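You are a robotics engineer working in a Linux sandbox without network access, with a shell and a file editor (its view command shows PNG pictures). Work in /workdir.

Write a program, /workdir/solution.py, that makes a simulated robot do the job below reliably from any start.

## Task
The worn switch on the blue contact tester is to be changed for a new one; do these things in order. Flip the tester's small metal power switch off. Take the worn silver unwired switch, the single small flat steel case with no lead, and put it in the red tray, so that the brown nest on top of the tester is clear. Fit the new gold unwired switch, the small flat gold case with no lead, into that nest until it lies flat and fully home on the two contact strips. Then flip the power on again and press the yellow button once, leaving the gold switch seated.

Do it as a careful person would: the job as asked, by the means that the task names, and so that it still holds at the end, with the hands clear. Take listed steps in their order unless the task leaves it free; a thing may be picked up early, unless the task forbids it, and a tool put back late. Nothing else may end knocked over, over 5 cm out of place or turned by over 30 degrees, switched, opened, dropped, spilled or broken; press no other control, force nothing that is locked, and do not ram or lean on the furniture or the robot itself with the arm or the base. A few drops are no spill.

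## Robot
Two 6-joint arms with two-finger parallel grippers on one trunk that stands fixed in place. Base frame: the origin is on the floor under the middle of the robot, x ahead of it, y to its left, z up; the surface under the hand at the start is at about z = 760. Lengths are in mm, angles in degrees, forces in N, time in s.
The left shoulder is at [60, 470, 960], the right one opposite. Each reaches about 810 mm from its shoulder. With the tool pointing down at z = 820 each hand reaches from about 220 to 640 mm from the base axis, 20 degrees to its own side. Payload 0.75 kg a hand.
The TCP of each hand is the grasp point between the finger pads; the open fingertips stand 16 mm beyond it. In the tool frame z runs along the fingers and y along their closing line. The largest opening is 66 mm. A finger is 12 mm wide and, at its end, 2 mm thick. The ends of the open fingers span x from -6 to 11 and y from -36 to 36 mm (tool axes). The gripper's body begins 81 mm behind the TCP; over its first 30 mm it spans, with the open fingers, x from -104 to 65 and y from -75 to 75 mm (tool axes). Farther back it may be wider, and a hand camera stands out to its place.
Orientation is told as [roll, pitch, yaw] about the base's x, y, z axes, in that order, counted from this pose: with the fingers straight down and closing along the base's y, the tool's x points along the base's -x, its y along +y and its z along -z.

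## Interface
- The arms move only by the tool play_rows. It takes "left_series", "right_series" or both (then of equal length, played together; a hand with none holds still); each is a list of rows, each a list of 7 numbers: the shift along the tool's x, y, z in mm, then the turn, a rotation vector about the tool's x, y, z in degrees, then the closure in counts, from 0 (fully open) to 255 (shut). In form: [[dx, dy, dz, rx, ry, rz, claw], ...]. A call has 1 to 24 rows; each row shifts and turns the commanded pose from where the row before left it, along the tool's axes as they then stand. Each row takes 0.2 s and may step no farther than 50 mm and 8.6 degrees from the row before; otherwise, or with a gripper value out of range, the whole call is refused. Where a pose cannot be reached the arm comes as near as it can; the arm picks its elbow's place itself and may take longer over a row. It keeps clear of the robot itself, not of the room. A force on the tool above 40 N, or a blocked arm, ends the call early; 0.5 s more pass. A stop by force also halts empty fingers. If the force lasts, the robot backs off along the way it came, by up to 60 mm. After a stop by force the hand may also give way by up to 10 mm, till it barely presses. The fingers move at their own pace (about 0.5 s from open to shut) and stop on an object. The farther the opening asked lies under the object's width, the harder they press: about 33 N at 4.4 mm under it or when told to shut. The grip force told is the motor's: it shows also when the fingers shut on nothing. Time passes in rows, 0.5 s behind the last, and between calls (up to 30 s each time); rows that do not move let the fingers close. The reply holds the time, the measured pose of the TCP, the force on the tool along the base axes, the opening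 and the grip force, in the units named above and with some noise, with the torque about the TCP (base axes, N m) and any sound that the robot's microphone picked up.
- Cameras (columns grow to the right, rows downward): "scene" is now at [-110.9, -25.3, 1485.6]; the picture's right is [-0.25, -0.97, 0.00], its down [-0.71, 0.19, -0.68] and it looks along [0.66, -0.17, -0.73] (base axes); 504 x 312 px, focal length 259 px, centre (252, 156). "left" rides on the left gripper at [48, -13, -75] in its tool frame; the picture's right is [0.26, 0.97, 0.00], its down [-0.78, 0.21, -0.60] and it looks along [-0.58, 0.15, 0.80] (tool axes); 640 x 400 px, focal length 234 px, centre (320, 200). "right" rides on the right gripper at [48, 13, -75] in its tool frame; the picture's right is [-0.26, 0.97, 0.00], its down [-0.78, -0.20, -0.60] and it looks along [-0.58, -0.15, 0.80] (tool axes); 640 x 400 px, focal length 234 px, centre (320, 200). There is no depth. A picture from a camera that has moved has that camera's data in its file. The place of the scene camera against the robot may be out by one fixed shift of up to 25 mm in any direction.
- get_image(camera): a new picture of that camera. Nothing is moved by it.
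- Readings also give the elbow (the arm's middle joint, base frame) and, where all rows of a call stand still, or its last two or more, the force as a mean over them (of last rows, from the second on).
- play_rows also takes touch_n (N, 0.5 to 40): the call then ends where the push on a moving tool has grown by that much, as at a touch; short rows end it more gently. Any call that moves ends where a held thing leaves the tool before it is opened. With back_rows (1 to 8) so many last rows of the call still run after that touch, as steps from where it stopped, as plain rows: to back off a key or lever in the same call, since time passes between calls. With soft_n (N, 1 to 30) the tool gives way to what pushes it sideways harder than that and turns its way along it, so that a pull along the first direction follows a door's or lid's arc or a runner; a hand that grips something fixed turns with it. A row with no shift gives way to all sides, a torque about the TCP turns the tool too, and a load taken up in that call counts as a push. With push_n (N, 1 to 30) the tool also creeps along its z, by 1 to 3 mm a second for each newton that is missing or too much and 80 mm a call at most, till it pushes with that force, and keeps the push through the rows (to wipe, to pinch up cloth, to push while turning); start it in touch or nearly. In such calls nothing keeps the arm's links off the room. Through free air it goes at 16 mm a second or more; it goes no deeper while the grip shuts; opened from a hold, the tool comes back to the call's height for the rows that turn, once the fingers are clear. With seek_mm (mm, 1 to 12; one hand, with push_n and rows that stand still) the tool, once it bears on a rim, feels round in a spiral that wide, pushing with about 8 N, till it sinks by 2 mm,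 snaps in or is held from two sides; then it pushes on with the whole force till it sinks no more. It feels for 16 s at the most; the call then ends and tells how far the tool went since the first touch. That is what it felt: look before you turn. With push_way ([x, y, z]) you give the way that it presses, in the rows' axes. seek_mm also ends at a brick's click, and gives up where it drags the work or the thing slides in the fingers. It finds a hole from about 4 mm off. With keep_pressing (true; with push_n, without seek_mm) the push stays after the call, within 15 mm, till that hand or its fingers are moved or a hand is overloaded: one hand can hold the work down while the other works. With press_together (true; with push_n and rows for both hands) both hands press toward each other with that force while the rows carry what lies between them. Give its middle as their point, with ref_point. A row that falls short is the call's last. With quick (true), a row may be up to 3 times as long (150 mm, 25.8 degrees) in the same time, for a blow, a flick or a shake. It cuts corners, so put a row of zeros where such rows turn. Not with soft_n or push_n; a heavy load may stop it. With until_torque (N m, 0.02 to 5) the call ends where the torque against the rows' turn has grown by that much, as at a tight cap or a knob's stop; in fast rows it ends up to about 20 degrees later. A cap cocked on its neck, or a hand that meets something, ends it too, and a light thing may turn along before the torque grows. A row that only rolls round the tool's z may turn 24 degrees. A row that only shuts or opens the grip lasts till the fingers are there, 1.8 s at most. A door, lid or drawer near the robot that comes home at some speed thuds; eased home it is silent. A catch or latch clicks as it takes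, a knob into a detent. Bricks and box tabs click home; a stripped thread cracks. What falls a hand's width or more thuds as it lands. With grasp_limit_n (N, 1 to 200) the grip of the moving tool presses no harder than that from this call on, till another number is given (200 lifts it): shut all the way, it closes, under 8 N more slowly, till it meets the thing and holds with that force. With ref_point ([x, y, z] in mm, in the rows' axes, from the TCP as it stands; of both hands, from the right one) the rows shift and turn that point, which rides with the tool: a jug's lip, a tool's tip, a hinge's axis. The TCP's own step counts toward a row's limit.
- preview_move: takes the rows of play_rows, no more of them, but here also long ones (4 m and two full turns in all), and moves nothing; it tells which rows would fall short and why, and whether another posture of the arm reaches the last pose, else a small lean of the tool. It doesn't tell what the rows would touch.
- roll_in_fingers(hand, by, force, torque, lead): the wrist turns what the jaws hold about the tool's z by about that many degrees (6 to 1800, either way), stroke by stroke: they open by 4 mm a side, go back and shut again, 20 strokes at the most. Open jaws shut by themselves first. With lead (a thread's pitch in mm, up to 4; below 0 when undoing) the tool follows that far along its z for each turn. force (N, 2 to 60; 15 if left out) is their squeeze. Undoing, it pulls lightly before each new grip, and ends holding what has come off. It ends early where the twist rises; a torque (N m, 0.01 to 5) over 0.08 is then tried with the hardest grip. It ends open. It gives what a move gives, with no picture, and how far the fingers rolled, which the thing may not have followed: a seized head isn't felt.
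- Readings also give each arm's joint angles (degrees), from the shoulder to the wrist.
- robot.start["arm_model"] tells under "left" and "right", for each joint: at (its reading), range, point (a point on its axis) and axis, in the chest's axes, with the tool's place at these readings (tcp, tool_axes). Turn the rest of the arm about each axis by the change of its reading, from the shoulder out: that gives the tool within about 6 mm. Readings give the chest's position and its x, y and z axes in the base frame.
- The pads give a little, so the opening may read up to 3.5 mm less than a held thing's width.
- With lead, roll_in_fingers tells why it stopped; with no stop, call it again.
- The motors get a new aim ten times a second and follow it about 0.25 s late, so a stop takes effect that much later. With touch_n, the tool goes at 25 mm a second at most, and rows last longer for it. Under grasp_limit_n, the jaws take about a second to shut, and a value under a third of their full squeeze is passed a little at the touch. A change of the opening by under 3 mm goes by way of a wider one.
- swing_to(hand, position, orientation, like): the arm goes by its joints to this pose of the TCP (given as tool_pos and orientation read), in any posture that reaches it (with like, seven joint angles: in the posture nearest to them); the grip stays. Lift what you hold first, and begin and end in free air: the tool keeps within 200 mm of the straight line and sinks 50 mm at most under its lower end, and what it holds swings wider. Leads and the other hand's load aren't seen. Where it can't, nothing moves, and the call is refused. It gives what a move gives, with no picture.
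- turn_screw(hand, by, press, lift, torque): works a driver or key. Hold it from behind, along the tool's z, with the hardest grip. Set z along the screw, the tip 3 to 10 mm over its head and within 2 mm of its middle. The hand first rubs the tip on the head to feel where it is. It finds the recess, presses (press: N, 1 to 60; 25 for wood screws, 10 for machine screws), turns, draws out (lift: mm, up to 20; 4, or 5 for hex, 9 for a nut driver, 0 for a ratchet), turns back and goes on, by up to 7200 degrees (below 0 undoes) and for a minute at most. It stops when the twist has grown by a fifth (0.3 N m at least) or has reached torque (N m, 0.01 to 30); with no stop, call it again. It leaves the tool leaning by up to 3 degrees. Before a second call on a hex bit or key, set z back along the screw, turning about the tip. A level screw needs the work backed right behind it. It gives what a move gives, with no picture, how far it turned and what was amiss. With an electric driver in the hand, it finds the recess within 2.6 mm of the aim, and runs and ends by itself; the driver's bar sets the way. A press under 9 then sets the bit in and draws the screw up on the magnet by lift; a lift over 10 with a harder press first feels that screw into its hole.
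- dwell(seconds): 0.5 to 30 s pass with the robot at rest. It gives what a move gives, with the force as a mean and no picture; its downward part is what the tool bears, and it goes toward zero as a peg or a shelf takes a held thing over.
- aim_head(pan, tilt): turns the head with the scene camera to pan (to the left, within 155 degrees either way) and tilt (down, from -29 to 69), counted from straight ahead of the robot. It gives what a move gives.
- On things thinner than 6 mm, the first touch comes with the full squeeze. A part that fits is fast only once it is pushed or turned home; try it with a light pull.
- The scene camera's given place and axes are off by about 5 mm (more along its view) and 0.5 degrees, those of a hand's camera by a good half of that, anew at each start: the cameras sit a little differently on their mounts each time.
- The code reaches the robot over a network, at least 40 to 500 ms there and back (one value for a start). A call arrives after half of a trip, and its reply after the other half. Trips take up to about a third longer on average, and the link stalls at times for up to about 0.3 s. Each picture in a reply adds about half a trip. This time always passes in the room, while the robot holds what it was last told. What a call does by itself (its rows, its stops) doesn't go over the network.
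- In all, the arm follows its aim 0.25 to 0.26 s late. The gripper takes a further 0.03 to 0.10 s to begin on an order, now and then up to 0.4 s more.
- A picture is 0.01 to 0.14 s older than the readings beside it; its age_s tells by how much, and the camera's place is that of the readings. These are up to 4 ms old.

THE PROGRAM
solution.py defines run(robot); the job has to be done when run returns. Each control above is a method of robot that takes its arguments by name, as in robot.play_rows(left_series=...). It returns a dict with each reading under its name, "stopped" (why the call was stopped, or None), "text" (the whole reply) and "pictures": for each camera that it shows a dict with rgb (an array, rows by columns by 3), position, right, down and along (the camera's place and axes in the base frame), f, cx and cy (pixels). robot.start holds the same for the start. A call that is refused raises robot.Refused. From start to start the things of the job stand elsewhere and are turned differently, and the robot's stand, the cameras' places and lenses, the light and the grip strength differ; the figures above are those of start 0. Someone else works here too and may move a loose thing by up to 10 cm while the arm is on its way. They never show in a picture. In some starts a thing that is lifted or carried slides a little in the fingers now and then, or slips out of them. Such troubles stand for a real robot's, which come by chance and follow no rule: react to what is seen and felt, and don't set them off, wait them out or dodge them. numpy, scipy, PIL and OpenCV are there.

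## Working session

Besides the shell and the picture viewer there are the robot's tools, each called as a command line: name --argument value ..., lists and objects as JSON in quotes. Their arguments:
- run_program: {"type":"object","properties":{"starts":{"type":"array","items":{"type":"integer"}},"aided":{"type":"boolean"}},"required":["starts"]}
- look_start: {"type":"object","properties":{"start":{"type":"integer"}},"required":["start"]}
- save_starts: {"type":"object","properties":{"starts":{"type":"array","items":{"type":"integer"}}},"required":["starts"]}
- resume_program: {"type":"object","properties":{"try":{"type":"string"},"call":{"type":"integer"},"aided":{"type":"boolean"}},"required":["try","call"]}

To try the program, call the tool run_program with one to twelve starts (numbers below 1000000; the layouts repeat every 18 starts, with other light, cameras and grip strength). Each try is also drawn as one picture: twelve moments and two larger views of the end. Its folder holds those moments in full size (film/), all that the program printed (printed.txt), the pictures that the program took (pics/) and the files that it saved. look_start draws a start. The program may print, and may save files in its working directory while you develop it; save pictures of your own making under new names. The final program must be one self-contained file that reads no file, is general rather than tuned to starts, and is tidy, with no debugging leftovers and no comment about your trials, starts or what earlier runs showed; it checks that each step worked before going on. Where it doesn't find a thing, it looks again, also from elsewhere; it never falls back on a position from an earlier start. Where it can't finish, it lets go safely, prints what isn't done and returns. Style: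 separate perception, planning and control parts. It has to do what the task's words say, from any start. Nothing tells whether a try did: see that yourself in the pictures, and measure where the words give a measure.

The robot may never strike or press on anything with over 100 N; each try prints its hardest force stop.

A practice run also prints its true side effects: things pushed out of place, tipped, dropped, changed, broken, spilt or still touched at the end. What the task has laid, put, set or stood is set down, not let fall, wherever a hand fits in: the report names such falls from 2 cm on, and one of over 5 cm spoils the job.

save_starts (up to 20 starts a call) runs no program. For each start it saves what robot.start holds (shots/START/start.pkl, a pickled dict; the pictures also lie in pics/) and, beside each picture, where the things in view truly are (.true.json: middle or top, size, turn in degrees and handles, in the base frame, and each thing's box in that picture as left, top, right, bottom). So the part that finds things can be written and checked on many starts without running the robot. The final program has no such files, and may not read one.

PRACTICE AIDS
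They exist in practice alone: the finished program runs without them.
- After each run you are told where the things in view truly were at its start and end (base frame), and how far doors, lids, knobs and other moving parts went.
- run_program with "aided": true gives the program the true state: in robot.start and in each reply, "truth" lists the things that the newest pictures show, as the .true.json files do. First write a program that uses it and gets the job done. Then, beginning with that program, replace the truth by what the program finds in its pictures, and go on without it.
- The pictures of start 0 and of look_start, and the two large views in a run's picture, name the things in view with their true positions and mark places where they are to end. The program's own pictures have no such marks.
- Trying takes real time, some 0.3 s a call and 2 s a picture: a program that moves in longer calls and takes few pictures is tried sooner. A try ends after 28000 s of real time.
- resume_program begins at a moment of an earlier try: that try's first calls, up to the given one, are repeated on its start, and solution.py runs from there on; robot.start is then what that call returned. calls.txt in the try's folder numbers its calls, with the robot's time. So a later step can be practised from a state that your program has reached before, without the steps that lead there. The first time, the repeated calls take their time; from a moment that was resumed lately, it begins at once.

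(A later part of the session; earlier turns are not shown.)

View /workdir/dev/a.png

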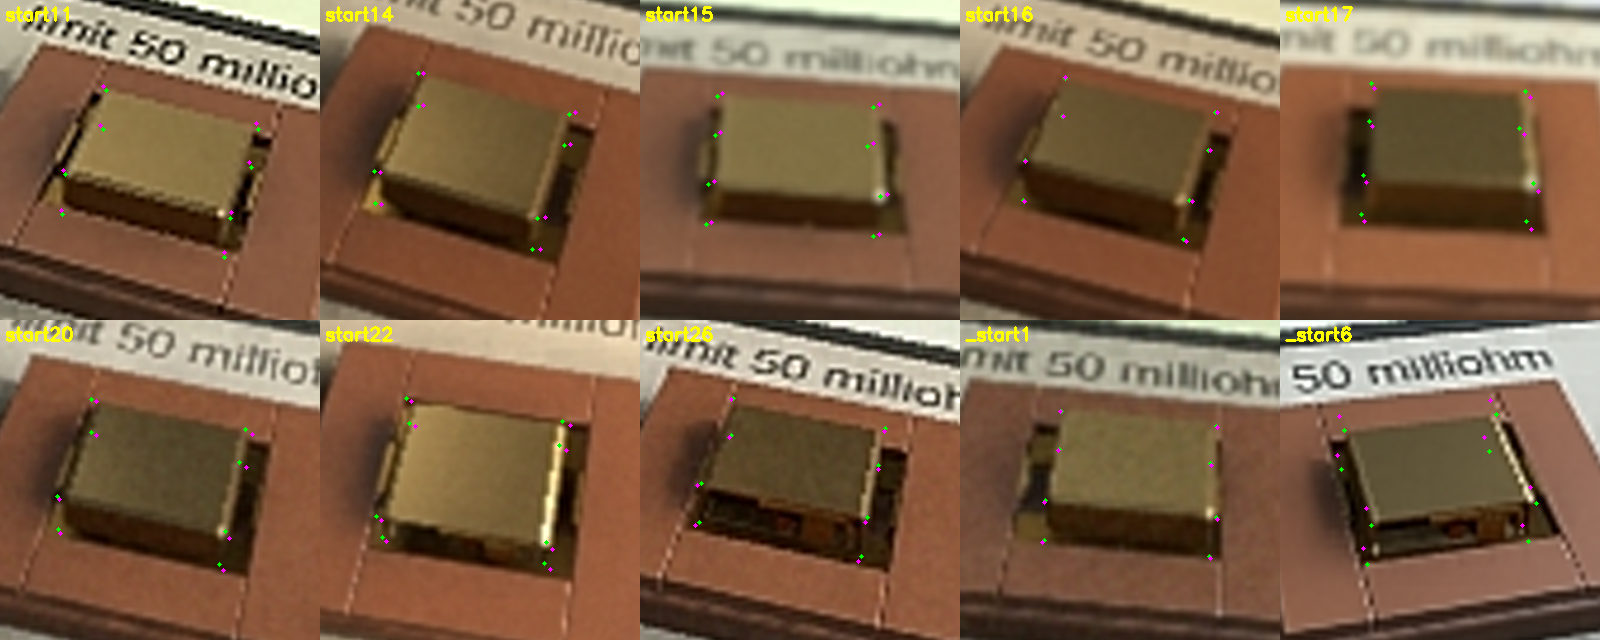

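```bash
cd /workdir && wc -l src/*.py dev/z_debug.py && cat dev/build.sh && cat src/a_geometry.py
```

```text
  171 src/a_geometry.py
  470 src/b_perception.py
  268 src/c_planning.py
  264 src/d_control.py
  471 src/e_job.py
   76 dev/z_debug.py
 1720 total
#!/bin/bash
# usage: build.sh [files to append]
cd /workdir
cat src/[a-z]*.py "$@" > solution.py
python3 -m py_compile solution.py && wc -l solution.py
"""Change the worn silver switch on the blue contact tester for the new gold one.

The arms' readings are millimetres and degrees off, so the tester itself is the ruler: its
outlines are fitted to the hand cameras' pictures, which tells where a hand truly is, and the
switch cases and the tray are found in that frame.  Lengths are in mm, angles in degrees.

Parts: geometry and shapes, perception, planning, control, the job.
"""
from collections import namedtuple
from contextlib import suppress
from copy import copy
from functools import lru_cache
from itertools import product

import cv2
import numpy as np
from scipy.ndimage import gaussian_filter1d, maximum_filter
from scipy.spatial import cKDTree
from scipy.spatial.transform import Rotation

# ======================================================================================
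# Geometry and shapes
# ======================================================================================

UP = np.array([0.0, 0.0, 1.0])
FINGERS_DOWN = np.diag([-1.0, 1.0, -1.0])


def turn(rotation_vector):
    return Rotation.from_rotvec(rotation_vector, degrees=True).as_matrix()


def turn_between(start, end):
    """Rotation vector, in base axes, that takes one orientation to another."""
    return Rotation.from_matrix(end @ start.T).as_rotvec(degrees=True)


def wrap(angle, period=360.0):
    return (angle + period / 2) % period - period / 2


def compass(angle):
    return np.array([np.cos(np.radians(angle)), np.sin(np.radians(angle)), 0.0])


def bearing(vector):
    return np.degrees(np.arctan2(vector[1], vector[0]))


def length(vector):
    return np.linalg.norm(vector, axis=-1)


def lattice(half_spans, step):
    """Offsets on a regular grid that reaches half_spans either way along x, y and z."""
    axes = [np.arange(-(span // step), span // step + 1) * step for span in half_spans]
    return np.stack(np.meshgrid(*axes, indexing="ij"), -1).reshape(-1, 3)


def square_grid(half_span, step):
    """A level lattice, kept in rows along x and columns along y."""
    offsets = lattice((half_span, half_span, 0), step)
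    return offsets.reshape(round(len(offsets) ** 0.5), -1, 3)


class Pose:
    """A rigid frame: origin p and axes R (as columns)."""

    def __init__(self, p, R=None):
        self.p = np.array(p, float)
        self.R = np.eye(3) if R is None else R

    @classmethod
    def level(cls, p, yaw):
        return cls(p, turn(UP * yaw))

    @property
    def yaw(self):
        return bearing(self.R[:, 0])

    @property
    def tilt(self):
        return np.degrees(np.arccos(min(1.0, abs(self.R[2, 2]))))

    def __matmul__(self, other):
        return Pose(self.place(other.p), self.R @ other.R)

    def inverse(self):
        return Pose(-self.R.T @ self.p, self.R.T)

    def place(self, points):
        return np.asarray(points, float) @ self.R.T + self.p

    def local(self, points):
        return (np.asarray(points, float) - self.p) @ self.R

    def shifted(self, offset):
        return Pose(self.p + offset, self.R)

    def displaced(self, step):
        """The pose after a shift (first three numbers) and a turn about its origin (last three)."""
        return Pose(self.p + step[:3], turn(step[3:]) @ self.R)

    def displacement_to(self, other):
        return np.r_[other.p - self.p, turn_between(self.R, other.R)]


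def block(xs, ys, zs):
    return np.array([[x, y, z] for z in zs for x in xs for y in ys], float)


def drum(x, y, radius, zs):
    return np.array([[x, y, z] + radius * compass(a) for z in zs for a in range(0, 360, 20)])


# A part is a convex solid.  Its tint weighs log(R, G, B) so that the part outscores its
# surroundings; PLAIN stands for a contrast of any kind.
Part = namedtuple("Part", "corners tint")
PLAIN, WARM, RED, DARK = (0, 0, 0), (1, 0, -1), (1, -1, 0), (-0.15, -0.15, -0.15)

BENCH_Z = 760.0

# The tester's frame: origin in the middle of the nest's pocket, level with the nest's rim;
# x towards the display, y to the left, z up.
RIM_HEIGHT = 72.0
PANEL_Z, POCKET_Z = -9.2, -2.0
NEST_HALF = np.array([22.4, 27.3])
POCKET_HALF = np.array([12.5, 15.0])
HOUSING_X, HOUSING_Y = (-47.0, 107.0), (-159.0, 55.0)
BUTTON_TOP = np.array([-3.0, -72.0, -0.6])
TESTER_MIDDLE = np.array([20.0, -50.0, 0.0])
DISPLAY_MIDDLE = np.array([63.0, -12.0, PANEL_Z + 0.6])
LEVER_PIVOT = np.array([-3.0, -125.0, -6.0])
LEVER_LENGTH, LEVER_THROW = 22.0, 18.0
HOUSING = block(HOUSING_X, HOUSING_Y, (-RIM_HEIGHT, 0))
TESTER_PARTS = (
    Part(block((-43.7, 103.8), (-155.5, 51.8), [PANEL_Z]), WARM),
    Part(block((48.4, 77.7), (-62.8, 38.7), [PANEL_Z + 0.6]), DARK),
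    Part(block((-22.4, 22.4), (-27.35, 27.35), (PANEL_Z, -0.35)), RED),
    Part(drum(*BUTTON_TOP[:2], 11.8, (PANEL_Z + 0.5, BUTTON_TOP[2])), WARM),
)

# A switch case's frame: origin in the middle of its underside, x along its length.
CASE_SIZE = np.array([24.0, 19.0, 8.0])
CASE_BLOCK = block((-12, 12), (-9.5, 9.5), (0, 8))
CASE_PARTS = (
    Part(block((-11.7, 11.7), (-9.2, 9.2), [8.0]), PLAIN),
    Part(block((-12.0, 12.0), (-9.5, 9.5), (0.5, 7.5)), PLAIN),
)

# The tray's frame: origin in the middle of its underside, x along its length.
TRAY_HALF, TRAY_HEIGHT, TRAY_FLOOR = np.array([75.0, 60.0]), 40.0, 3.0
TRAY_BLOCK = block((-75, 75), (-60, 60), (0, TRAY_HEIGHT))

# One finger in the tool's frame, with y counted outwards from its pad.
FINGER_END = np.array([[8, 0.26, 16], [-2, 0, 15.2], [12.75, 12.7, -9.5], [-10.7, 2.35, -9.5]])
FINGER_HULLS = (
    np.array([[8, 0, 16], [-2, 0, 15.2], [14, 16, -16], [-27, 7, -58], [21, 0, -58],
              [21, 30, -58], [-27, 30, -40]], float),
    np.array([[13, 10, -22], [16, 22, -27], [24, 30, -38], [27, 30, -50], [24, 31, -60],
              [11, 38, -66], [-27, 30, -58], [25, 0, -50]], float),
)
FULL_OPENING = 66.0
TIP, TIP_HALF_WIDTH = np.array([3.0, 0.0, 16.0]), 5.0
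GRIPPER_BODY = np.vstack([lattice((85, 75, 0), 17.0) + [-19, 0, -81],
                          lattice((20, 40, 0), 20.0) + [50, 0, -65]])


def both_fingers(points, opening):
    """The given points of one finger, placed on each of the two."""
    return [(points + [0, opening / 2, 0]) * [1, side, 1] for side in (-1, 1)]
```

```bash
cd /workdir && cat src/e_job.py
```

```text
# ======================================================================================
# The job
# ======================================================================================

class Trouble(Exception):
    """A step cannot be finished."""


class Mishap(Exception):
    """A case was missed or lost, and has to be looked for again."""


class Job:
    """The steps of the job; each one looks at its own outcome before it returns."""

    def __init__(self, robot):
        self.robot = robot
        self.arms = [Arm(robot, side) for side in ("left", "right")]
        self.workplace = None
        self.whereabouts, self.hints = {}, {"silver": [], "gold": []}

    @property
    def tester(self):
        return self.workplace.tester

    # ---- looking ----

    def survey(self):
        """Find the tray and the tester from above, then the tester exactly with a hand's camera."""
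        for arm in self.arms:
            arm.park()
        for pan, tilt in ((0, 47), (20, 42), (-20, 52), (0, 35)):
            self.robot.aim_head(pan=pan, tilt=tilt)
            picture = self.robot.get_image(camera="scene")["pictures"]["scene"]
            view = View(picture, camera_pose(picture))
            tray = find_tray(view, Pose([400, 0, BENCH_Z]), 400)
            if tray is None:
                continue
            view.hide([tray.place(TRAY_BLOCK * 1.15)])
            for rough in search_tester(view):
                tester = self.confirm_tester(rough)
                if tester is not None:
                    view.pose = view.pose.shifted(tester.p - rough.p)
                    view.hide([tester.place(HOUSING)])
                    self.workplace = Workplace(tester, tray.shifted(tester.p - rough.p), find_clutter(view))
                    spots = [spot for spot in find_spots(view, BENCH_Z + 4, WARM, 30, 20)
                             if not self.workplace.in_clutter(spot, 25)
                             and plan_touch(self.arms, spot, (-45, 0, 45)).cost < np.inf]
                    self.whereabouts = {"silver": tester.p, "gold": (spots + [tester.p])[0]}
                    self.hints["gold"] = spots[1:4]
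                    return
            for arm in self.arms:
                arm.park()
        raise Trouble("the tester and the red tray were not both found")

    def confirm_tester(self, rough):
        """The tester's level pose, by which all else is measured from here on, or None."""
        for swing in (0, -35):
            _, arm, pose = plan_vantage(self.arms, rough.place(TESTER_MIDDLE), 130, swing)
            if arm is None:
                break
            self.clear_way(arm)
            arm.travel(pose)
            seen = track_tester(arm.look(), rough, 45)
            if seen is not None:
                tester = Pose.level(np.r_[seen.p[:2], rough.p[2]], seen.yaw)
                arm.correct(tester @ seen.inverse())
                return tester
        return None

    def clear_way(self, arm):
        for other in self.arms:
            if other is not arm:
                other.park()

    def use(self, arm):
        """Make way for an arm and, the first time, measure it against the tester."""
        self.clear_way(arm)
        if len(arm.calibration.sightings) < 2:
            self.view_tester(arm, height=120, swings=(30, -30, 0))
            self.view_tester(arm)

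    def sight(self, arm):
        """A view for which the tester has set the arm's pose right, or None if it is not made out."""
        view = arm.look()
        doubt = arm.calibration.doubt(arm.joints)
        seen = track_tester(view, self.tester, doubt) or track_tester(view, self.tester, 30)
        if seen is None:
            return None
        error = self.tester @ seen.inverse()
        arm.correct(error)
        view.pose = error @ view.pose
        return view

    def approach(self, arm, pose):
        """Go to a pose near the tester and measure the arm there, or else from farther back."""
        for back in (0, 45, 90):
            arm.travel(pose.shifted(-back * pose.R @ arm.mount.R[:, 2]))
            if self.sight(arm):
                break
        if back:
            arm.travel(pose)

    def view_tester(self, arm, height=75, swings=(0, 30, -30), target=TESTER_MIDDLE):
        """A good view of the tester's top between the wide open fingers."""
        for attempt, swing in enumerate(swings):
            vantage = plan_vantage([arm], self.tester.place(target), height + 20 * attempt, swing)
            if vantage.cost == np.inf:
                continue
            arm.travel(vantage.pose)
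            arm.grip(FULL_OPENING)
            view = self.sight(arm)
            if view is not None:
                return view
        raise Trouble(f"the {arm.side} camera does not make out the tester")

    def display(self, arm):
        for swings in ((0, 30, -30), (30, -30), (-30, 0)):
            view = self.view_tester(arm, swings=swings, target=DISPLAY_MIDDLE - [15, 0, 0])
            ink = read_display(view, self.tester)
            if ink is not None:
                return ink
        raise Trouble("the display cannot be read")

    def cases_near(self, view, point, span):
        """Sightings of cases round a point, each on whatever it would lie on there."""
        place, sightings = self.workplace, []
        if not place.over_tester(point, -span):
            floor = BENCH_Z if place.over_tester(point) else place.support(point)
            sightings += [sighting for sighting in find_cases(view, np.r_[point[:2], floor], span)
                          if sighting.alone and not place.over_tester(sighting.pose.p)]
        if place.over_tester(point, span):
            for level in self.tester.p[2] + np.array([0, PANEL_Z]):
                sightings += [sighting for sighting in find_cases(view, np.r_[point[:2], level], span)
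                              if abs(place.support(sighting.pose.p) - level) < 4]
        return sightings

    def resting_pose(self, view, case):
        """A sighted case's pose once it is moved along the line of sight onto what bears it."""
        place = self.workplace
        level = self.tester.p[2] + POCKET_Z if place.over_pocket(case.p) else place.support(case.p)
        return case.shifted((level - case.p[2]) * view.sight_line(case.p))

    def look_down(self, point, swing):
        """Take the handiest arm's camera over a point; returns the arm and its view, or None."""
        vantage = plan_vantage([arm for arm in self.arms if not arm.parked], point, 70, swing)
        if vantage.cost > 45:
            vantage = plan_vantage(self.arms, point, 70, swing)
        if vantage.cost == np.inf:
            return None
        arm = vantage.arm
        self.use(arm)
        arm.travel(vantage.pose)
        arm.grip(FULL_OPENING)
        view = self.sight(arm) if self.workplace.over_tester(point, 30) else None
        return arm, view or arm.look()

    def locate(self, metal):
        """Look for the silver or the gold case; returns its pose and the arm that saw it."""
        place, last_known = self.workplace, self.whereabouts[metal]
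        likely = np.array([last_known, *self.hints[metal]])

        def fits(sighting):
            distance = length((likely - sighting.pose.p)[:, :2]).min()
            if sighting.metal == "glare":
                return distance < 45
            # Other steel cases lie about the bench, so silver is trusted only nearby.
            return sighting.metal == metal and (metal == "gold" or distance < 170)

        for number, point in enumerate(search_pattern(last_known, self.hints[metal])):
            if number > 0 and place.in_clutter(point, 60):
                continue
            looked = self.look_down(np.r_[point[:2], place.support(point)], (0, 30, -15)[number % 3])
            if looked is None:
                continue
            arm, view = looked
            if place.over_tray(point, 60):
                self.sight_tray(view)
            sightings = list(filter(fits, self.cases_near(view, point, 130)))
            if sightings:
                best = max(sightings, key=lambda sighting:
                           sighting.quality - length(sighting.pose.p - last_known) / 400)
                case = self.resting_pose(view, best.pose)
                self.whereabouts[metal], self.hints[metal] = case.p, []
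                return case, arm
        raise Trouble(f"the {metal} switch was not found")

    def sight_tray(self, view):
        """Note where the tray stands, if this view shows it."""
        tray = find_tray(view, self.workplace.tray, 160)
        self.workplace.tray = tray or self.workplace.tray
        return tray is not None

    def locate_tray(self, arm):
        """Look for the tray beneath the case in the hand, first from where the hand is."""
        for number, point in enumerate([None, *search_pattern(self.workplace.tray.p, [])[:7]]):
            if point is not None:
                vantage = plan_vantage([arm], point, 160, (30, 0, -30)[number % 3], holding=True)
                if vantage.cost == np.inf:
                    continue
                self.carry(arm, vantage.pose)
            view = arm.look()
            view.hide([(arm.pose @ arm.load).place(CASE_BLOCK * 1.2)])
            if self.sight_tray(view):
                return True
        return False

    def silver_is_in_tray(self, arm, case):
        """Whether one and the same view shows the tray and this case within its walls."""
        place = self.workplace
        return place.over_tray(case.p, 60) and self.sight_tray(arm.look()) and place.over_tray(case.p)

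    def gold_is_seated(self, arm, least_room=0.4):
        """Whether the gold case lies inside all four walls of the pocket, and so on its floor."""
        for swings in ((0, 30, -30), (-30, 30)):
            view = self.view_tester(arm, height=45, swings=swings, target=np.zeros(3))
            case = fit_nested_case(view, self.tester)
            if (case.quality > 1.4 and case.metal in ("gold", "glare")
                    and room_in_pocket(case.pose) > least_room):
                return True
        return False

    # ---- the tester's controls ----

    def switch_power(self, on):
        lever = self.tester.place(LEVER_PIVOT + 12 * UP)
        cost, arm, pose = plan_touch(self.arms, lever, self.tester.yaw + np.array([-90, -75, -60, 60, 75, 90]))
        if cost == np.inf:
            raise Trouble("the power switch is out of reach")
        self.use(arm)
        for height, beyond in ((17, 2), (16, 4), (14, 6), (12, 6)):
            self.flip_lever(arm, pose.R, 1 if on else -1, height, beyond)
            if shows_text(self.display(arm)) == on:
                return
        raise Trouble("the display does not follow the power switch")

    def flip_lever(self, arm, axes, way, height, beyond):
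        """Draw the lever over with the pad of the finger behind it, at a height above its pivot
        and to so far beyond its middle."""
        opening = 36.0
        behind = -np.sign(way * self.tester.R[:, 0] @ axes[:, 1])
        pad = TIP + [0, behind * opening / 2, -6]

        def pad_at(along, rise=0):
            return Pose(self.tester.place(LEVER_PIVOT + [way * along, 0, height + rise]) - axes @ pad, axes)

        self.approach(arm, pad_at(-20, 25))
        arm.grip(opening)
        arm.settle(pad_at(-20, 1), across=2.0, upright=3.0)
        self.sight(arm)
        arm.move(pad_at(-15))
        arm.settle(pad_at(-13), across=2.0)
        arm.move(pad_at(-5))
        arm.move(pad_at(beyond))
        arm.move(pad_at(-8, 5), pad_at(-8, 30))

    def press_button(self):
        top = self.tester.place(BUTTON_TOP)
        cost, arm, pose = plan_touch(self.arms, top, range(-45, 46, 15))
        if cost == np.inf:
            raise Trouble("the yellow button is out of reach")
        self.use(arm)
        before = self.display(arm)
        clicks = arm.clicks
        for press in (8, 12, 16):
            self.approach(arm, pose.shifted(22 * UP))
            arm.grip(0)
            arm.settle(pose.shifted(7 * UP), across=2.0)
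            arm.move(pose.shifted(-4 * UP), press=press)
            arm.move(pose.shifted(30 * UP))
            if not same_text(before, self.display(arm)):
                return
            if arm.clicks > clicks:
                break
        raise Trouble("the display does not answer the yellow button")

    # ---- the cases ----

    def aim_at_case(self, arm, grasp, case, span):
        """Look at a case from close by; returns it and the grasp moved along with it."""
        on_tester = self.workplace.over_tester(case.p)
        view = self.sight(arm) if on_tester else arm.look()
        if view is None:
            raise Mishap("the tester was not made out")
        if on_tester and metal_of(view, case) == "glare":
            return case, grasp
        sightings = self.cases_near(view, case.p, span)
        if not sightings:
            raise Mishap("the case was not seen there")
        seen = self.resting_pose(view, max(sightings, key=lambda sighting: sighting.quality).pose)
        turned = wrap(seen.yaw - case.yaw, 90)
        if abs(turned) > 25:
            raise Mishap("the case was seen turned")
        foot = np.r_[seen.p[:2], self.workplace.support(seen.p)]
        return seen, stance(foot, heading_of(grasp) + turned, grasp.tilt)

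    def feel_support(self, arm, grasp, case):
        """Set the open fingertips down beside a case to learn the hand's true height; returns
        how far the case then lies from where it was seen."""
        arm.settle(grasp.shifted(11 * UP), across=2.5, upright=4.0)
        sight = (arm.hand @ arm.mount).p - case.p
        if not arm.touch_down(grasp, 10):
            raise Mishap("the fingertips did not come down beside the case")
        rise = grasp.p[2] - arm.pose.p[2]
        if rise < -6:
            raise Mishap("the fingertips met something beside the case")
        arm.correct_height(rise)
        return rise * (UP - sight / sight[2])

    def pick(self, arm, grasp, case):
        """Take hold of a case by its upper part, so that the fingertips stay out of the pocket."""
        if not arm.travel(grasp.shifted(30 * UP)):
            raise Mishap("the hand was stopped on its way to the case")
        arm.grip(GRASP_OPENING)
        case, grasp = self.aim_at_case(arm, grasp, case, 40)
        arm.settle(grasp.shifted(13 * UP), across=2.5, upright=4.0)
        case, grasp = self.aim_at_case(arm, grasp, case, 15)
        if not self.workplace.over_nest(case.p):
            drift = self.feel_support(arm, grasp, case)
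            case, grasp = case.shifted(drift), grasp.shifted(drift)
        height = max(1.8, case.p[2] + 3.0 - self.workplace.support(case.p))
        arm.settle(grasp.shifted(height * UP), across=2.0, upright=1.1)

        arm.grip(0)
        arm.origin = arm.pose
        if not CASE_SIZE[1] - 3.5 < arm.opening < CASE_SIZE[0] + 2:
            raise Mishap("the fingers did not close squarely on the case")
        lengthwise = arm.opening + 1.3 > CASE_SIZE[:2].mean()
        arm.load = arm.pose.inverse() @ Pose.level(case.p, heading_of(arm.pose) + 90 * lengthwise)
        arm.load.p[1] = 0.0

    def carry(self, arm, goal):
        for _ in range(3):
            whole = arm.travel(goal)
            if not arm.holding:
                raise Mishap("the case slipped from the fingers")
            if whole:
                break

    def lower(self, arm, pose):
        """Bring the held case down until something bears it, near a pose of the tool."""
        self.carry(arm, pose.shifted(18 * UP))
        arm.settle(pose.shifted(14 * UP), across=4.0, upright=5.0)
        arm.touch_down(pose.shifted(4 * UP), 30)

    def let_go(self, arm):
        """Open the fingers a little, without wedging them anywhere, and draw them back."""
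        wanted = min(max(arm.opening + 10, 30), FULL_OPENING)
        arm.grip(wanted)
        if arm.opening < wanted - 2:
            arm.grip(arm.opening - 0.3)
        clear = arm.pose.shifted(14 * UP)
        arm.move(clear, raised(clear))

    def lay_in_tray(self, arm):
        """Set the held case on the tray's floor; False if the tray is not found within reach."""
        place = self.workplace
        for _ in range(5):
            pose = plan_delivery(arm, place, place.tray_site())
            if pose is None:
                break
            expected = place.tray
            self.carry(arm, raised(pose))
            if not self.locate_tray(arm):
                break
            moved = place.tray.p - expected.p
            if length(moved) < 12 and abs(wrap(place.tray.yaw - expected.yaw, 180)) < 12:
                self.lower(arm, pose.shifted(moved))
                return True
        return False

    def aim_at_pocket(self, arm, axes, borne=False):
        """The tool's pose that centres the held case in the pocket, and the room that it has now."""
        view = self.sight(arm)
        if not arm.holding:
            raise Mishap("the case slipped from the fingers")
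        if view is None:
            raise Mishap("the tester was not made out")
        case = arm.pose @ fit_held_case(view, arm.pose, arm.load)
        if borne:
            case = case.shifted((POCKET_Z / 2 - self.tester.local(case.p)[2]) * view.sight_line(case.p))
        arm.load = arm.pose.inverse() @ case
        goal = Pose(self.tester.place(POCKET_Z * UP) - axes @ arm.load.p, axes)
        return goal, room_in_pocket(self.tester.inverse() @ case)

    def seat(self, arm):
        """Press the held case into the pocket, steering by where it and the nest are seen."""
        pose = plan_delivery(arm, self.workplace, self.workplace.nest_site())
        if pose is None:
            return False
        self.carry(arm, pose.shifted(28 * UP))
        goal, _ = self.aim_at_pocket(arm, pose.R)
        arm.settle(goal.shifted(10 * UP))
        goal, _ = self.aim_at_pocket(arm, pose.R)
        for _ in range(4):
            arm.settle(goal.shifted(7 * UP), across=0.9)
            borne = arm.touch_down(goal, 10)
            goal, room = self.aim_at_pocket(arm, pose.R, borne)
            if borne and room > 1.2:
                break
        return True

    def lay_aside(self, arm, site):
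        """Set the held case down at a site on the bench, or else where it was taken from."""
        pose = plan_delivery(arm, self.workplace, site)
        self.lower(arm, arm.origin if pose is None else pose)

    def bring(self, metal, goal_site, deliver, arrived):
        """Take a case to its goal, from hand to hand by way of the bench if need be, and go on
        until it is seen to have arrived."""
        place, shunned = self.workplace, []
        for _ in range(12):
            case, arm = self.locate(metal)
            if arrived(arm, case):
                return
            handover = place.handover_site(self.whereabouts["gold" if metal == "silver" else "silver"])
            (cost, arm, grasp), site = plan_transfer(self.arms, place, case, goal_site(), handover, shunned)
            if cost == np.inf:
                raise Trouble(f"the {metal} switch lies out of reach")
            self.use(arm)
            try:
                self.pick(arm, grasp, case)
                if site is handover or not deliver(arm):
                    self.lay_aside(arm, handover)
            except Mishap as mishap:
                print(f"{metal} switch: {mishap}; looking again")
                shunned.append(grasp.R)
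                self.unburden(arm)
            self.whereabouts[metal] = arm.pose.place(TIP)
            self.let_go(arm)
        raise Trouble(f"the {metal} switch could not be put in its place")

    def unburden(self, arm):
        """If the hand holds a case aloft, put it back where it came from."""
        if arm.holding and length(arm.pose.p - arm.origin.p) > 5:
            with suppress(Mishap):
                self.lower(arm, arm.origin)

    def discard_silver(self):
        self.bring("silver", self.workplace.tray_site, self.lay_in_tray, self.silver_is_in_tray)

    def fit_gold(self):
        self.bring("gold", self.workplace.nest_site, self.seat,
                   lambda arm, case: self.workplace.over_nest(case.p) and self.gold_is_seated(arm))

    def withdraw(self):
        for arm in self.arms:
            if arm.holding:
                self.unburden(arm)
                self.let_go(arm)
            arm.park()
            arm.grip(FULL_OPENING)


def run(robot):
    job = Job(robot)
    steps = [("find the tester", job.survey),
             ("switch the power off", lambda: job.switch_power(False)),
             ("put the silver switch in the red tray", job.discard_silver),
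             ("seat the gold switch in the nest", job.fit_gold),
             ("switch the power on", lambda: job.switch_power(True)),
             ("press the yellow button", job.press_button)]
    try:
        while steps:
            steps[0][1]()
            print("done:", steps.pop(0)[0])
    except (Trouble, robot.Refused) as trouble:
        print(f"stopped because {trouble}; not done:", ", ".join(name for name, _ in steps))
    job.withdraw()
```

```bash
cd /workdir && cat src/b_perception.py
```

```text
# ======================================================================================
# Perception
# ======================================================================================

Outline = namedtuple("Outline", "points tangents tints parts sides")
Fit = namedtuple("Fit", "pose outline seen matched")
Sighting = namedtuple("Sighting", "pose quality metal alone")

# Takes log(R, G, B) to brightness and two colour differences of like weight.
OPPONENT = np.array([[0.33, 0.33, 0.33], [1.3, -1.3, 0.0], [0.5, 0.5, -1.0]], np.float32).T


def camera_pose(picture):
    axes = np.column_stack([picture["right"], picture["down"], picture["along"]])
    return Pose(picture["position"], Rotation.from_matrix(axes).as_matrix())


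class View:
    """A picture, the camera's pose as best known, and which pixels the fingers leave clear."""

    def __init__(self, picture, pose):
        self.rgb = np.asarray(picture["rgb"], np.float32)
        self.log = np.log(self.rgb + 12)
        fine, coarse = (cv2.GaussianBlur(self.log, (0, 0), sigma) for sigma in (0.7, 2.5))
        self.detail = (fine - coarse) @ OPPONENT
        self.pose = pose
        self.focal = picture["f"]
        self.centre = np.array([picture["cx"], picture["cy"]]) - 0.5
        self.clear = np.zeros(self.rgb.shape[:2], np.uint8)
        self.clear[3:-3, 3:-3] = 1

    def hide(self, solids):
        for corners in solids:
            hull = cv2.convexHull(np.rint(self.project(corners)).astype(np.int32))
            cv2.fillConvexPoly(self.clear, hull, 0)
            cv2.polylines(self.clear, [hull], True, 0, 5)

    def project(self, points):
        local = self.pose.local(points)
        return local[..., :2] * self.focal / np.maximum(local[..., 2:], 5.0) + self.centre

    def sight_line(self, point):
        """The step along the line of sight through a point that rises by 1 mm."""
        return (self.pose.p - point) / (self.pose.p - point)[2]

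    def pixels_per_mm(self, point):
        return self.focal / max(self.pose.local(point)[2], 30.0)

    def pick(self, image, pixels):
        """Nearest-pixel values; places outside the picture read its border."""
        cols = np.clip(pixels[..., 0] + 0.5, 0, image.shape[1] - 1).astype(np.intp)
        rows = np.clip(pixels[..., 1] + 0.5, 0, image.shape[0] - 1).astype(np.intp)
        return image[rows, cols]

    def sees(self, pixels):
        return self.pick(self.clear, pixels) > 0

    def sample(self, image, pixels):
        """Interpolated values at a two-dimensional array of pixels."""
        return cv2.remap(image, pixels.astype(np.float32), None, cv2.INTER_LINEAR,
                         borderMode=cv2.BORDER_REPLICATE)

    def values(self, image, points):
        """The image's values at those of the points that are in sight."""
        pixels = self.project(points)
        return self.pick(image, pixels[self.sees(pixels)])


def trace_outline(view, pose, parts, spacing):
    """Points along the parts' silhouettes, in the model's frame, about spacing pixels apart."""
    pieces = []
    for number, part in enumerate(parts):
        pixels = view.project(pose.place(part.corners))
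        hull = cv2.convexHull(pixels.astype(np.float32), returnPoints=False)[:, 0]
        for a, b in zip(hull, np.roll(hull, -1)):
            count = int(np.clip(length(pixels[b] - pixels[a]) / spacing, 1, 60))
            edge = part.corners[b] - part.corners[a]
            steps = (np.arange(count)[:, None] + 0.5) / count
            pieces.append((part.corners[a] + steps * edge, np.tile(edge / length(edge), (count, 1)),
                           np.tile(part.tint, (count, 1)), np.full(count, number),
                           np.full(count, len(pieces))))
    return Outline(*(np.concatenate(column) for column in zip(*pieces)))


def project_outline(view, pose, outline):
    """The outline's points in the base frame, their pixels and outward normals there."""
    points = pose.place(outline.points)
    pixels = view.project(points)
    along = view.project(points + outline.tangents @ pose.R.T) - pixels
    normals = along[:, ::-1] * [1, -1] / (length(along)[:, None] + 1e-9)
    return points, pixels, normals


def contrast(difference, tints):
    """Strength of an inside-minus-outside difference of log colours, by each point's tint."""
    if tints.any():
        return (difference * tints).sum(-1)
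    return length(difference @ OPPONENT)


def probe(view, pose, outline, offsets, slack, full=0.2):
    """Edge evidence from 0 to 1 for each offset of the model (rows) and outline point (columns).

    slack is how far (mm) an edge may lie from the outline; hidden points give NaN.
    """
    points, pixels, normals = project_outline(view, pose, outline)
    middle = np.average(points, axis=0, weights=view.sees(pixels) + 1e-3)
    gap = max(1.2, slack * view.pixels_per_mm(middle))
    image = cv2.GaussianBlur(view.log, (0, 0), 0.4 * gap)
    evidence = []
    for chunk in np.array_split(offsets, 1 + len(offsets) * len(points) // 200000):
        pixels = view.project(points + chunk[:, None])
        inner, outer = pixels - gap * normals, pixels + gap * normals
        strength = contrast(view.pick(image, inner) - view.pick(image, outer), outline.tints)
        evidence.append(np.where(view.sees(inner) & view.sees(outer),
                                 np.clip(strength / full, -0.5, 1), np.nan))
    return np.concatenate(evidence)


def find_edges(view, pixels, normals, tints, reach):
    """Sub-pixel distance along each normal to the best edge within reach, or NaN."""
    steps = np.arange(-reach - 3, reach + 3.1, 0.5)
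    probes = pixels[:, None] + steps[:, None] * normals[:, None]
    slope = gaussian_filter1d(view.sample(view.log, probes), 1.8, axis=1, order=1)
    strength = contrast(-slope, tints[:, None]) * view.sees(probes)
    peaks = (strength == maximum_filter(strength, (1, 3))) & (abs(steps) <= reach)
    best = np.clip((peaks * strength / (1 + (steps / reach) ** 2)).argmax(1), 6, len(steps) - 7)
    rows = np.arange(len(pixels))

    # The edge's middle is taken on the plain colours, as logarithms pull it to the dark side.
    colours = view.sample(view.rgb, probes)
    jump = colours[rows, best + 3] - colours[rows, best - 3]
    rise = gaussian_filter1d((colours * jump[:, None]).sum(-1), 1.0, axis=1, order=1)
    window = best[:, None] + np.arange(-3, 4)
    weights = np.maximum(rise[rows[:, None], window], 0) ** 2 + 1e-9
    distance = (weights * steps[window]).sum(1) / weights.sum(1)
    found = peaks[rows, best] & (strength[rows, best] > 0.008)
    return np.where(found, distance, np.nan)


def fit_pose(view, parts, pose, freedom, reaches, spacing=4):
    """Move a model from pose until its outline lies on the picture's edges.

    freedom is how far it may plausibly shift along (mm) and turn about (degrees) the base's
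    x, y and z; reaches are the shrinking widths (pixels) of the search for edges.
    """
    start, change = pose, np.zeros(6)
    stiffness = np.diag(1 / np.maximum(freedom, 1e-3) ** 2)
    for reach in reaches:
        outline = trace_outline(view, pose, parts, spacing)
        _, pixels, normals = project_outline(view, pose, outline)
        distance = find_edges(view, pixels, normals, outline.tints, reach)
        found = np.isfinite(distance)
        edges = pixels + np.nan_to_num(distance)[:, None] * normals
        for scale in reach * np.array([0.6, 0.4, 0.25, 0.2, 0.2]):
            points = pose.place(outline.points)
            here = view.project(points)
            miss = ((edges - here) * normals).sum(1)
            gain = np.column_stack([((view.project(points + 0.1 * axis) - here) * normals).sum(1)
                                    for axis in np.eye(3)]) / 0.1
            jacobian = np.hstack([gain, np.radians(np.cross(points - pose.p, gain))])
            weighted = jacobian.T * (found / (1 + (miss / scale) ** 2) ** 2)
            change += np.linalg.solve(weighted @ jacobian + stiffness,
                                      weighted @ miss - stiffness @ change)
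            pose = start.displaced(change)
    return Fit(pose, outline, view.sees(pixels), found & (abs(miss) < 0.5 * reach))


def distinct_best(scores, places, count, apart):
    """Indices of up to count top scores whose places lie apart from one another."""
    scores, chosen = np.array(scores, float), []
    while len(chosen) < count and np.isfinite(scores).any():
        chosen.append(int(np.nanargmax(scores)))
        scores[length(places - places[chosen[-1]]) < apart] = np.nan
    return chosen


def plan_view(view, height, pitch):
    """The bench as seen from above at this height: places, log colours and what is in sight."""
    xs, ys = np.arange(150, 800, pitch), np.arange(-550, 550, pitch)
    places = np.stack(np.meshgrid(xs, ys, [height], indexing="ij"), -1)[:, :, 0]
    pixels = view.project(places)
    return places, view.sample(view.log, pixels), view.sees(pixels)


def find_spots(view, height, tint, size, count):
    """Places at this height where a patch of about this size stands out in this tint."""
    places, colours, seen = plan_view(view, height, size / 8)
    value = colours @ np.float32(tint)
    relief = cv2.GaussianBlur(value, (0, 0), 2.0) - cv2.GaussianBlur(value, (0, 0), 7.0)
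    peaks = (relief == maximum_filter(relief, 7)) & seen & (relief > 0.02)
    return places[peaks][np.argsort(-relief[peaks])[:count]]


# ---- the fingers ---------------------------------------------------------------------

def fit_fingers(view, tool, opening):
    """Where the open fingers are in a view whose camera was placed by the nominal mount.

    Returns their pose and the share of their outline that lies on edges.
    """
    parts = [Part(corners, PLAIN) for corners in both_fingers(FINGER_END, opening)]
    outline = trace_outline(view, tool, parts, 4)
    outline = Outline(*(column[outline.points[:, 2] > -9.4] for column in outline))
    offsets = lattice((10, 10, 10), 1.0) @ tool.R.T
    evidence = probe(view, tool, outline, offsets, 0.7, full=0.4)
    scores = np.nanmean(evidence, 1) - 0.0005 * length(offsets) ** 2
    best = None
    for index in distinct_best(scores, offsets, 6, 3.0):
        fit = fit_pose(view, parts, tool.shifted(offsets[index]), [3, 3, 3, 0.4, 0.4, 0.4],
                       (6, 4, 3, 2, 2), spacing=3)
        real = fit.outline.points[:, 2] > -9.4
        shares = [fit.matched[real & (fit.outline.sides == side)].mean()
                  for side in np.unique(fit.outline.sides[real])]
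        if best is None or np.mean(shares) > best[1]:
            best = fit.pose, np.mean(shares)
    return best


# ---- the tester ----------------------------------------------------------------------

def part_scores(evidence, outline):
    """Mean evidence of each part, with hidden points counting as none."""
    return np.stack([np.nan_to_num(evidence[:, outline.parts == part]).mean(1)
                     for part in np.unique(outline.parts)], 1)


def search_tester(view):
    """Rough poses of the tester in a view, from its button or its nest; likeliest first."""
    offsets = lattice((6, 6, 0), 3.0)
    level = BENCH_Z + RIM_HEIGHT - 4
    seeds = [(spot, BUTTON_TOP * [1, 1, 0]) for spot in find_spots(view, level, WARM, 24, 8)]
    seeds += [(spot, np.zeros(3)) for spot in find_spots(view, level, RED, 50, 5)]
    scores, poses = [], []
    for spot, feature in seeds:
        for yaw in range(-90, 91, 6):
            pose = Pose.level(spot + 4 * UP - turn(UP * yaw) @ feature, yaw)
            outline = trace_outline(view, pose, TESTER_PARTS, 3)
            panel, _, nest, knob = part_scores(probe(view, pose, outline, offsets, 4.0), outline).T
            score = np.minimum(nest, knob) + np.minimum(2 * panel, nest)
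            scores.append(score.max())
            poses.append(pose.shifted(offsets[score.argmax()]))
    best = distinct_best(scores, np.array([pose.p for pose in poses]), 3, 60.0)
    return [fit_pose(view, TESTER_PARTS, poses[index], [8, 8, 0, 0, 0, 5], (3, 2, 2), 2).pose
            for index in best if scores[index] > 0.6]


def track_tester(view, expected, doubt):
    """The tester's exact pose in a hand's view, within doubt (mm) of expected, or None."""
    def refine(pose, reaches):
        return fit_pose(view, TESTER_PARTS, pose, [doubt / 2] * 3 + [doubt / 8] * 3, reaches)

    step = max(2.5, doubt / 9)
    outline = trace_outline(view, expected, TESTER_PARTS, 9)
    offsets = lattice((doubt, doubt, doubt * 0.6), step)
    scores = part_scores(probe(view, expected, outline, offsets, step) - 0.3, outline).sum(1)
    fits = [refine(expected.shifted(offsets[index]), (10, 7, 4, 2.5, 2))
            for index in distinct_best(scores, offsets, 5, 2 * step)]
    fits += [refine(expected, (30, 22, 15, 10, 7, 4, 2.5, 2)[first:]) for first in (0, 4)]
    best = max(fits, key=lambda fit: fit.matched.sum() - 0.4 * fit.seen.sum())
    best = refine(best.pose, (5, 3, 2, 2))
    sides = np.bincount(best.outline.sides, best.matched)
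    parts = np.bincount(best.outline.parts, best.matched)
    sound = (best.matched.sum() >= max(40, 0.6 * best.seen.sum())
             and (sides >= 3).sum() >= 4 and (parts >= 6).sum() >= 2)
    return best.pose if sound else None


def read_display(view, tester):
    """The display's inkiness from 0 to 1 on a grid, NaN where hidden; None if mostly hidden."""
    pixels = view.project(tester.place(DISPLAY_MIDDLE + lattice((6, 42, 0), 1.0)))
    seen = view.sees(pixels)
    if seen.mean() < 0.6:
        return None
    brightness = view.sample(view.rgb, pixels[None])[0].mean(-1)
    return np.where(seen, 1 - brightness / np.percentile(brightness[seen], 90), np.nan)


def shows_text(ink):
    return np.nanpercentile(ink, 90) > 0.25


def same_text(ink, other):
    both = np.isfinite(ink + other)
    return np.corrcoef(ink[both], other[both])[0, 1] > 0.55


# ---- the tray and the clutter ----------------------------------------------------------

def turned_grids(centre, span, pitch, step):
    """Square grids of places round centre, turned step by step through half a circle."""
    grid = square_grid(span, pitch)
    return [(yaw, Pose.level(centre, yaw).place(grid)) for yaw in range(0, 180, step)]


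def tray_votes(view, places):
    """For points of a view, 1 where they are red like the tray, -1 where not, 0 where hidden."""
    redness = cv2.blur(view.log @ np.float32(RED), (3, 3))
    votes = np.clip((redness - np.median(redness) - 0.2) / 0.1, -1, 1) * view.clear
    return view.pick(votes, view.project(places))


def silhouette_sums(rays, votes, steps):
    """The sum of the votes of the rays that meet the tray, for its middle at each pair of steps.

    A ray is a row of points in the tray's axes.  Those inside the tray follow one another, so
    their number less that of such pairs of neighbours is 1 for a ray that meets it.
    """
    inside = abs(rays[..., :2, None] - steps) < TRAY_HALF[:, None]
    terms = np.concatenate([inside, inside[:, 1:] & inside[:, :-1]], axis=1).astype(np.float32)
    signs = np.where(np.arange(terms.shape[1]) < inside.shape[1], 1, -1)
    weighted = terms[:, :, 0] * np.float32(np.outer(votes, signs))[..., None]
    return np.tensordot(weighted, terms[:, :, 1], ((0, 1), (0, 1)))


def find_tray(view, expected, span):
    """The red tray's pose within span of where it is expected, or None.

    Where the view leaves it open, the pose nearest to the expected one is taken.
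    """
    places = np.r_[expected.p[:2], BENCH_Z + TRAY_HEIGHT / 2] + square_grid(span + 60, 6.0)
    cover = cv2.blur(np.maximum(tray_votes(view, places), 0), (21, 21), borderType=cv2.BORDER_CONSTANT)
    if cover.max() < 0.3:
        return None
    middle = places[cover == cover.max()][0]
    places = middle + lattice((180, 180, 0), 6.0)
    votes = tray_votes(view, places)
    rises = np.linspace(-0.5, 0.5, 5)[:, None] * TRAY_HEIGHT
    rays = np.array([place + rises * view.sight_line(place) for place in places[votes != 0]])

    scores, poses = [], []
    for yaw in np.arange(0, 180, 6) + expected.yaw:
        axes = Pose.level(np.r_[middle[:2], BENCH_Z], yaw)
        centres = axes.place(square_grid(60, 4.0))
        score = silhouette_sums(axes.local(rays), votes[votes != 0], np.arange(-60, 61, 4.0))
        score -= 0.4 * (np.minimum(length(centres - expected.p), 60) + abs(wrap(yaw - expected.yaw, 180)) / 2)
        scores.append(score.max())
        poses.append(Pose.level(centres[score == score.max()][0], yaw))
    return poses[np.argmax(scores)] if max(scores) > 140 else None


def find_clutter(view):
    """Places on the bench that lie in a broad patch of fine detail, such as a bunch of wires."""
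    places, colours, seen = plan_view(view, BENCH_Z + 10, 4.0)
    brightness = colours.mean(-1)
    detail = cv2.blur(abs(brightness - cv2.blur(brightness, (3, 3))), (3, 3)) > 0.035
    broad = cv2.morphologyEx(np.uint8(detail & seen), cv2.MORPH_OPEN, np.ones((11, 11), np.uint8))
    return places[broad > 0]


# ---- the switch cases ------------------------------------------------------------------

def case_like_places(view, centre, span):
    """Rough poses of smooth, sharply bounded, case-sized rectangles on the level of centre."""
    scores, poses = [], []
    for yaw, places in turned_grids(centre, span + 15, 1.5, 10):
        pixels = view.project(places + CASE_SIZE[2] * UP)
        plan = view.sample(view.detail, pixels)
        rough = np.sqrt(cv2.blur((plan ** 2).sum(-1), (7, 11)))
        contrasts = []
        for axis, window, half in ((0, (11, 1), 8), (1, (1, 15), 6)):
            strips = cv2.blur(plan, window)
            steps = length(np.roll(strips, 1, axis) - np.roll(strips, -1, axis))
            contrasts += [np.roll(steps, way * half, axis) for way in (-1, 1)]
        contrasts = np.array(contrasts) / (np.array(contrasts) + 0.04 + 3 * rough)
        score = contrasts.mean(0) + contrasts.min(0)
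        score *= (cv2.blur(view.sees(pixels) * 1.0, (9, 13)) > 0.9) & (length(places - centre) <= span)
        peaks = (score == maximum_filter(score, 7)) & (score > 0.3)
        scores += list(score[peaks])
        poses += [Pose.level(place, yaw) for place in places[peaks]]
    return [poses[index] for index in distinct_best(scores, np.array([pose.p for pose in poses]), 6, 10.0)]


def case_evidence(view, pose, offsets):
    """How well sharp edges bear out a case at each of these offsets from pose, from 0 to 2."""
    outline = trace_outline(view, pose, CASE_PARTS, 2.5 * view.pixels_per_mm(pose.p))
    points, _, normals = project_outline(view, pose, outline)
    pixels = view.project(points + offsets[:, None])
    steps = view.sample(view.detail, pixels + 1.5 * normals) - view.sample(view.detail, pixels - 1.5 * normals)
    face = pose.place(lattice((9, 6, 0), 3.0) + CASE_SIZE[2] * UP)
    rough = length(view.sample(view.detail, view.project(face + offsets[:, None]))).mean(1, keepdims=True)
    evidence = np.where(view.sees(pixels), length(steps) / (length(steps) + 0.1 + rough), 0.3)
    counts = np.bincount(outline.sides)
    sides = [evidence[:, outline.sides == side].mean(1) for side in np.flatnonzero(counts >= 4)]
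    return evidence.mean(1) + np.min(sides, axis=0)


def fit_case(view, pose, freedom):
    """The case model drawn onto the edges near pose, and how well it lies on them (0 to 1)."""
    scale = view.pixels_per_mm(pose.p)
    reaches = np.maximum(scale * np.array([1.6, 1.2, 1.0]), 1.6)
    fit = fit_pose(view, CASE_PARTS, pose, freedom, reaches, spacing=max(1.5, 1.2 * scale))
    return fit.pose, fit.matched.sum() / max(fit.seen.sum(), 0.6 * len(fit.seen))


def metal_of(view, case):
    """What a case's top face shows: "gold", "silver", "glare" if it is washed out, or None."""
    face = view.values(view.rgb, case.place(lattice((8, 6, 0), 2.0) + CASE_SIZE[2] * UP))
    if len(face) < 20:
        return None
    red, green, blue = np.median(face, axis=0) + 8
    warmth = np.log(red / blue)
    if np.log(red / green) > 0.24 or not -0.25 < warmth < 0.82:
        return None
    washed_out = red - 8 > 0.95 * np.percentile(view.rgb[..., 0], 99.9)
    return "gold" if warmth > 0.27 else "glare" if washed_out else "silver"


def lies_alone(view, case):
    """Whether a case has plain ground around it, unlike anything in a bunch of wires."""
    around = lattice((30, 30, 0), 2.0)
    detail = view.values(view.detail, case.place(around[length(around) > 19] + 4 * UP))
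    return len(detail) > 0 and np.median(length(detail)) < 0.045


def match_case(view, guesses, offsets, costs=0.0):
    """The score and pose of the guess and offset that edges bear out best, less their costs."""
    scores = np.array([case_evidence(view, guess, offsets) for guess in guesses]) - costs
    guess, offset = np.unravel_index(scores.argmax(), scores.shape)
    return scores.max(), guesses[guess].shifted(offsets[offset])


def sight_case(view, guess):
    """A sighting of the case near guess and on its level."""
    guesses = [Pose.level(guess.p, guess.yaw + turned) for turned in (-4, 4)]
    score, start = match_case(view, guesses, lattice((5, 5, 0), 1.0))
    pose, share = fit_case(view, start, [3, 3, 1, 2, 2, 8])
    score = max(score, case_evidence(view, pose, lattice((0.5, 0.5, 0), 0.5)).max())
    level = Pose.level(pose.p + (guess.p - pose.p)[2] * view.sight_line(pose.p), pose.yaw)
    return Sighting(level, score + share, metal_of(view, pose), lies_alone(view, pose))


def find_cases(view, centre, span):
    """Sightings of the cases that lie within span of centre and about on its level."""
    sightings = []
    for rough in case_like_places(view, centre, span):
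        either_way = [sight_case(view, Pose.level(rough.p, rough.yaw + quarter)) for quarter in (0, 90)]
        sightings.append(max(either_way, key=lambda sighting: sighting.quality))
    return [sighting for sighting in sightings if sighting.quality > 1.45 and sighting.metal]


def fit_held_case(view, tool, load):
    """The held case's pose in the tool's frame, allowing for a slide since it was last known."""
    close_up = copy(view)
    close_up.pose = tool.inverse() @ view.pose
    offsets, tilts = lattice((7, 0.5, 4), 0.5)[::2], np.arange(-24, 25, 6)
    middle = CASE_SIZE[2] / 2 * UP
    guesses = [Pose(load.place(middle), turn([0, tilt, 0]) @ load.R) @ Pose(-middle) for tilt in tilts]
    costs = abs(offsets) @ [0.01, 0, 0.03] + 0.008 * abs(tilts)[:, None]
    score, start = match_case(close_up, guesses, offsets, costs)
    return fit_case(close_up, start, [1, 0.5, 0.3, 0.5, 1, 1])[0] if score > 0.55 else load


def fit_nested_case(view, tester):
    """A sighting of the case that lies in or on the edge of the pocket, in the tester's frame.

    It is sought between the pocket's floor and its rim, so that it is not mistaken in either.
    """
    guesses = [tester @ Pose.level(-0.8 * UP, yaw) for yaw in range(78, 103, 4)]
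    score, start = match_case(view, guesses, lattice((7, 7, 0), 0.5))
    pose, share = fit_case(view, start, [1, 1, 0, 0, 0, 3])
    return Sighting(tester.inverse() @ pose, score + share, metal_of(view, pose), True)


def room_in_pocket(case):
    """The least gap between a case, given in the tester's frame, and the pocket's walls."""
    corners = case.place(CASE_BLOCK[:4])
    return (POCKET_HALF - abs(corners[:, :2])).min()
```

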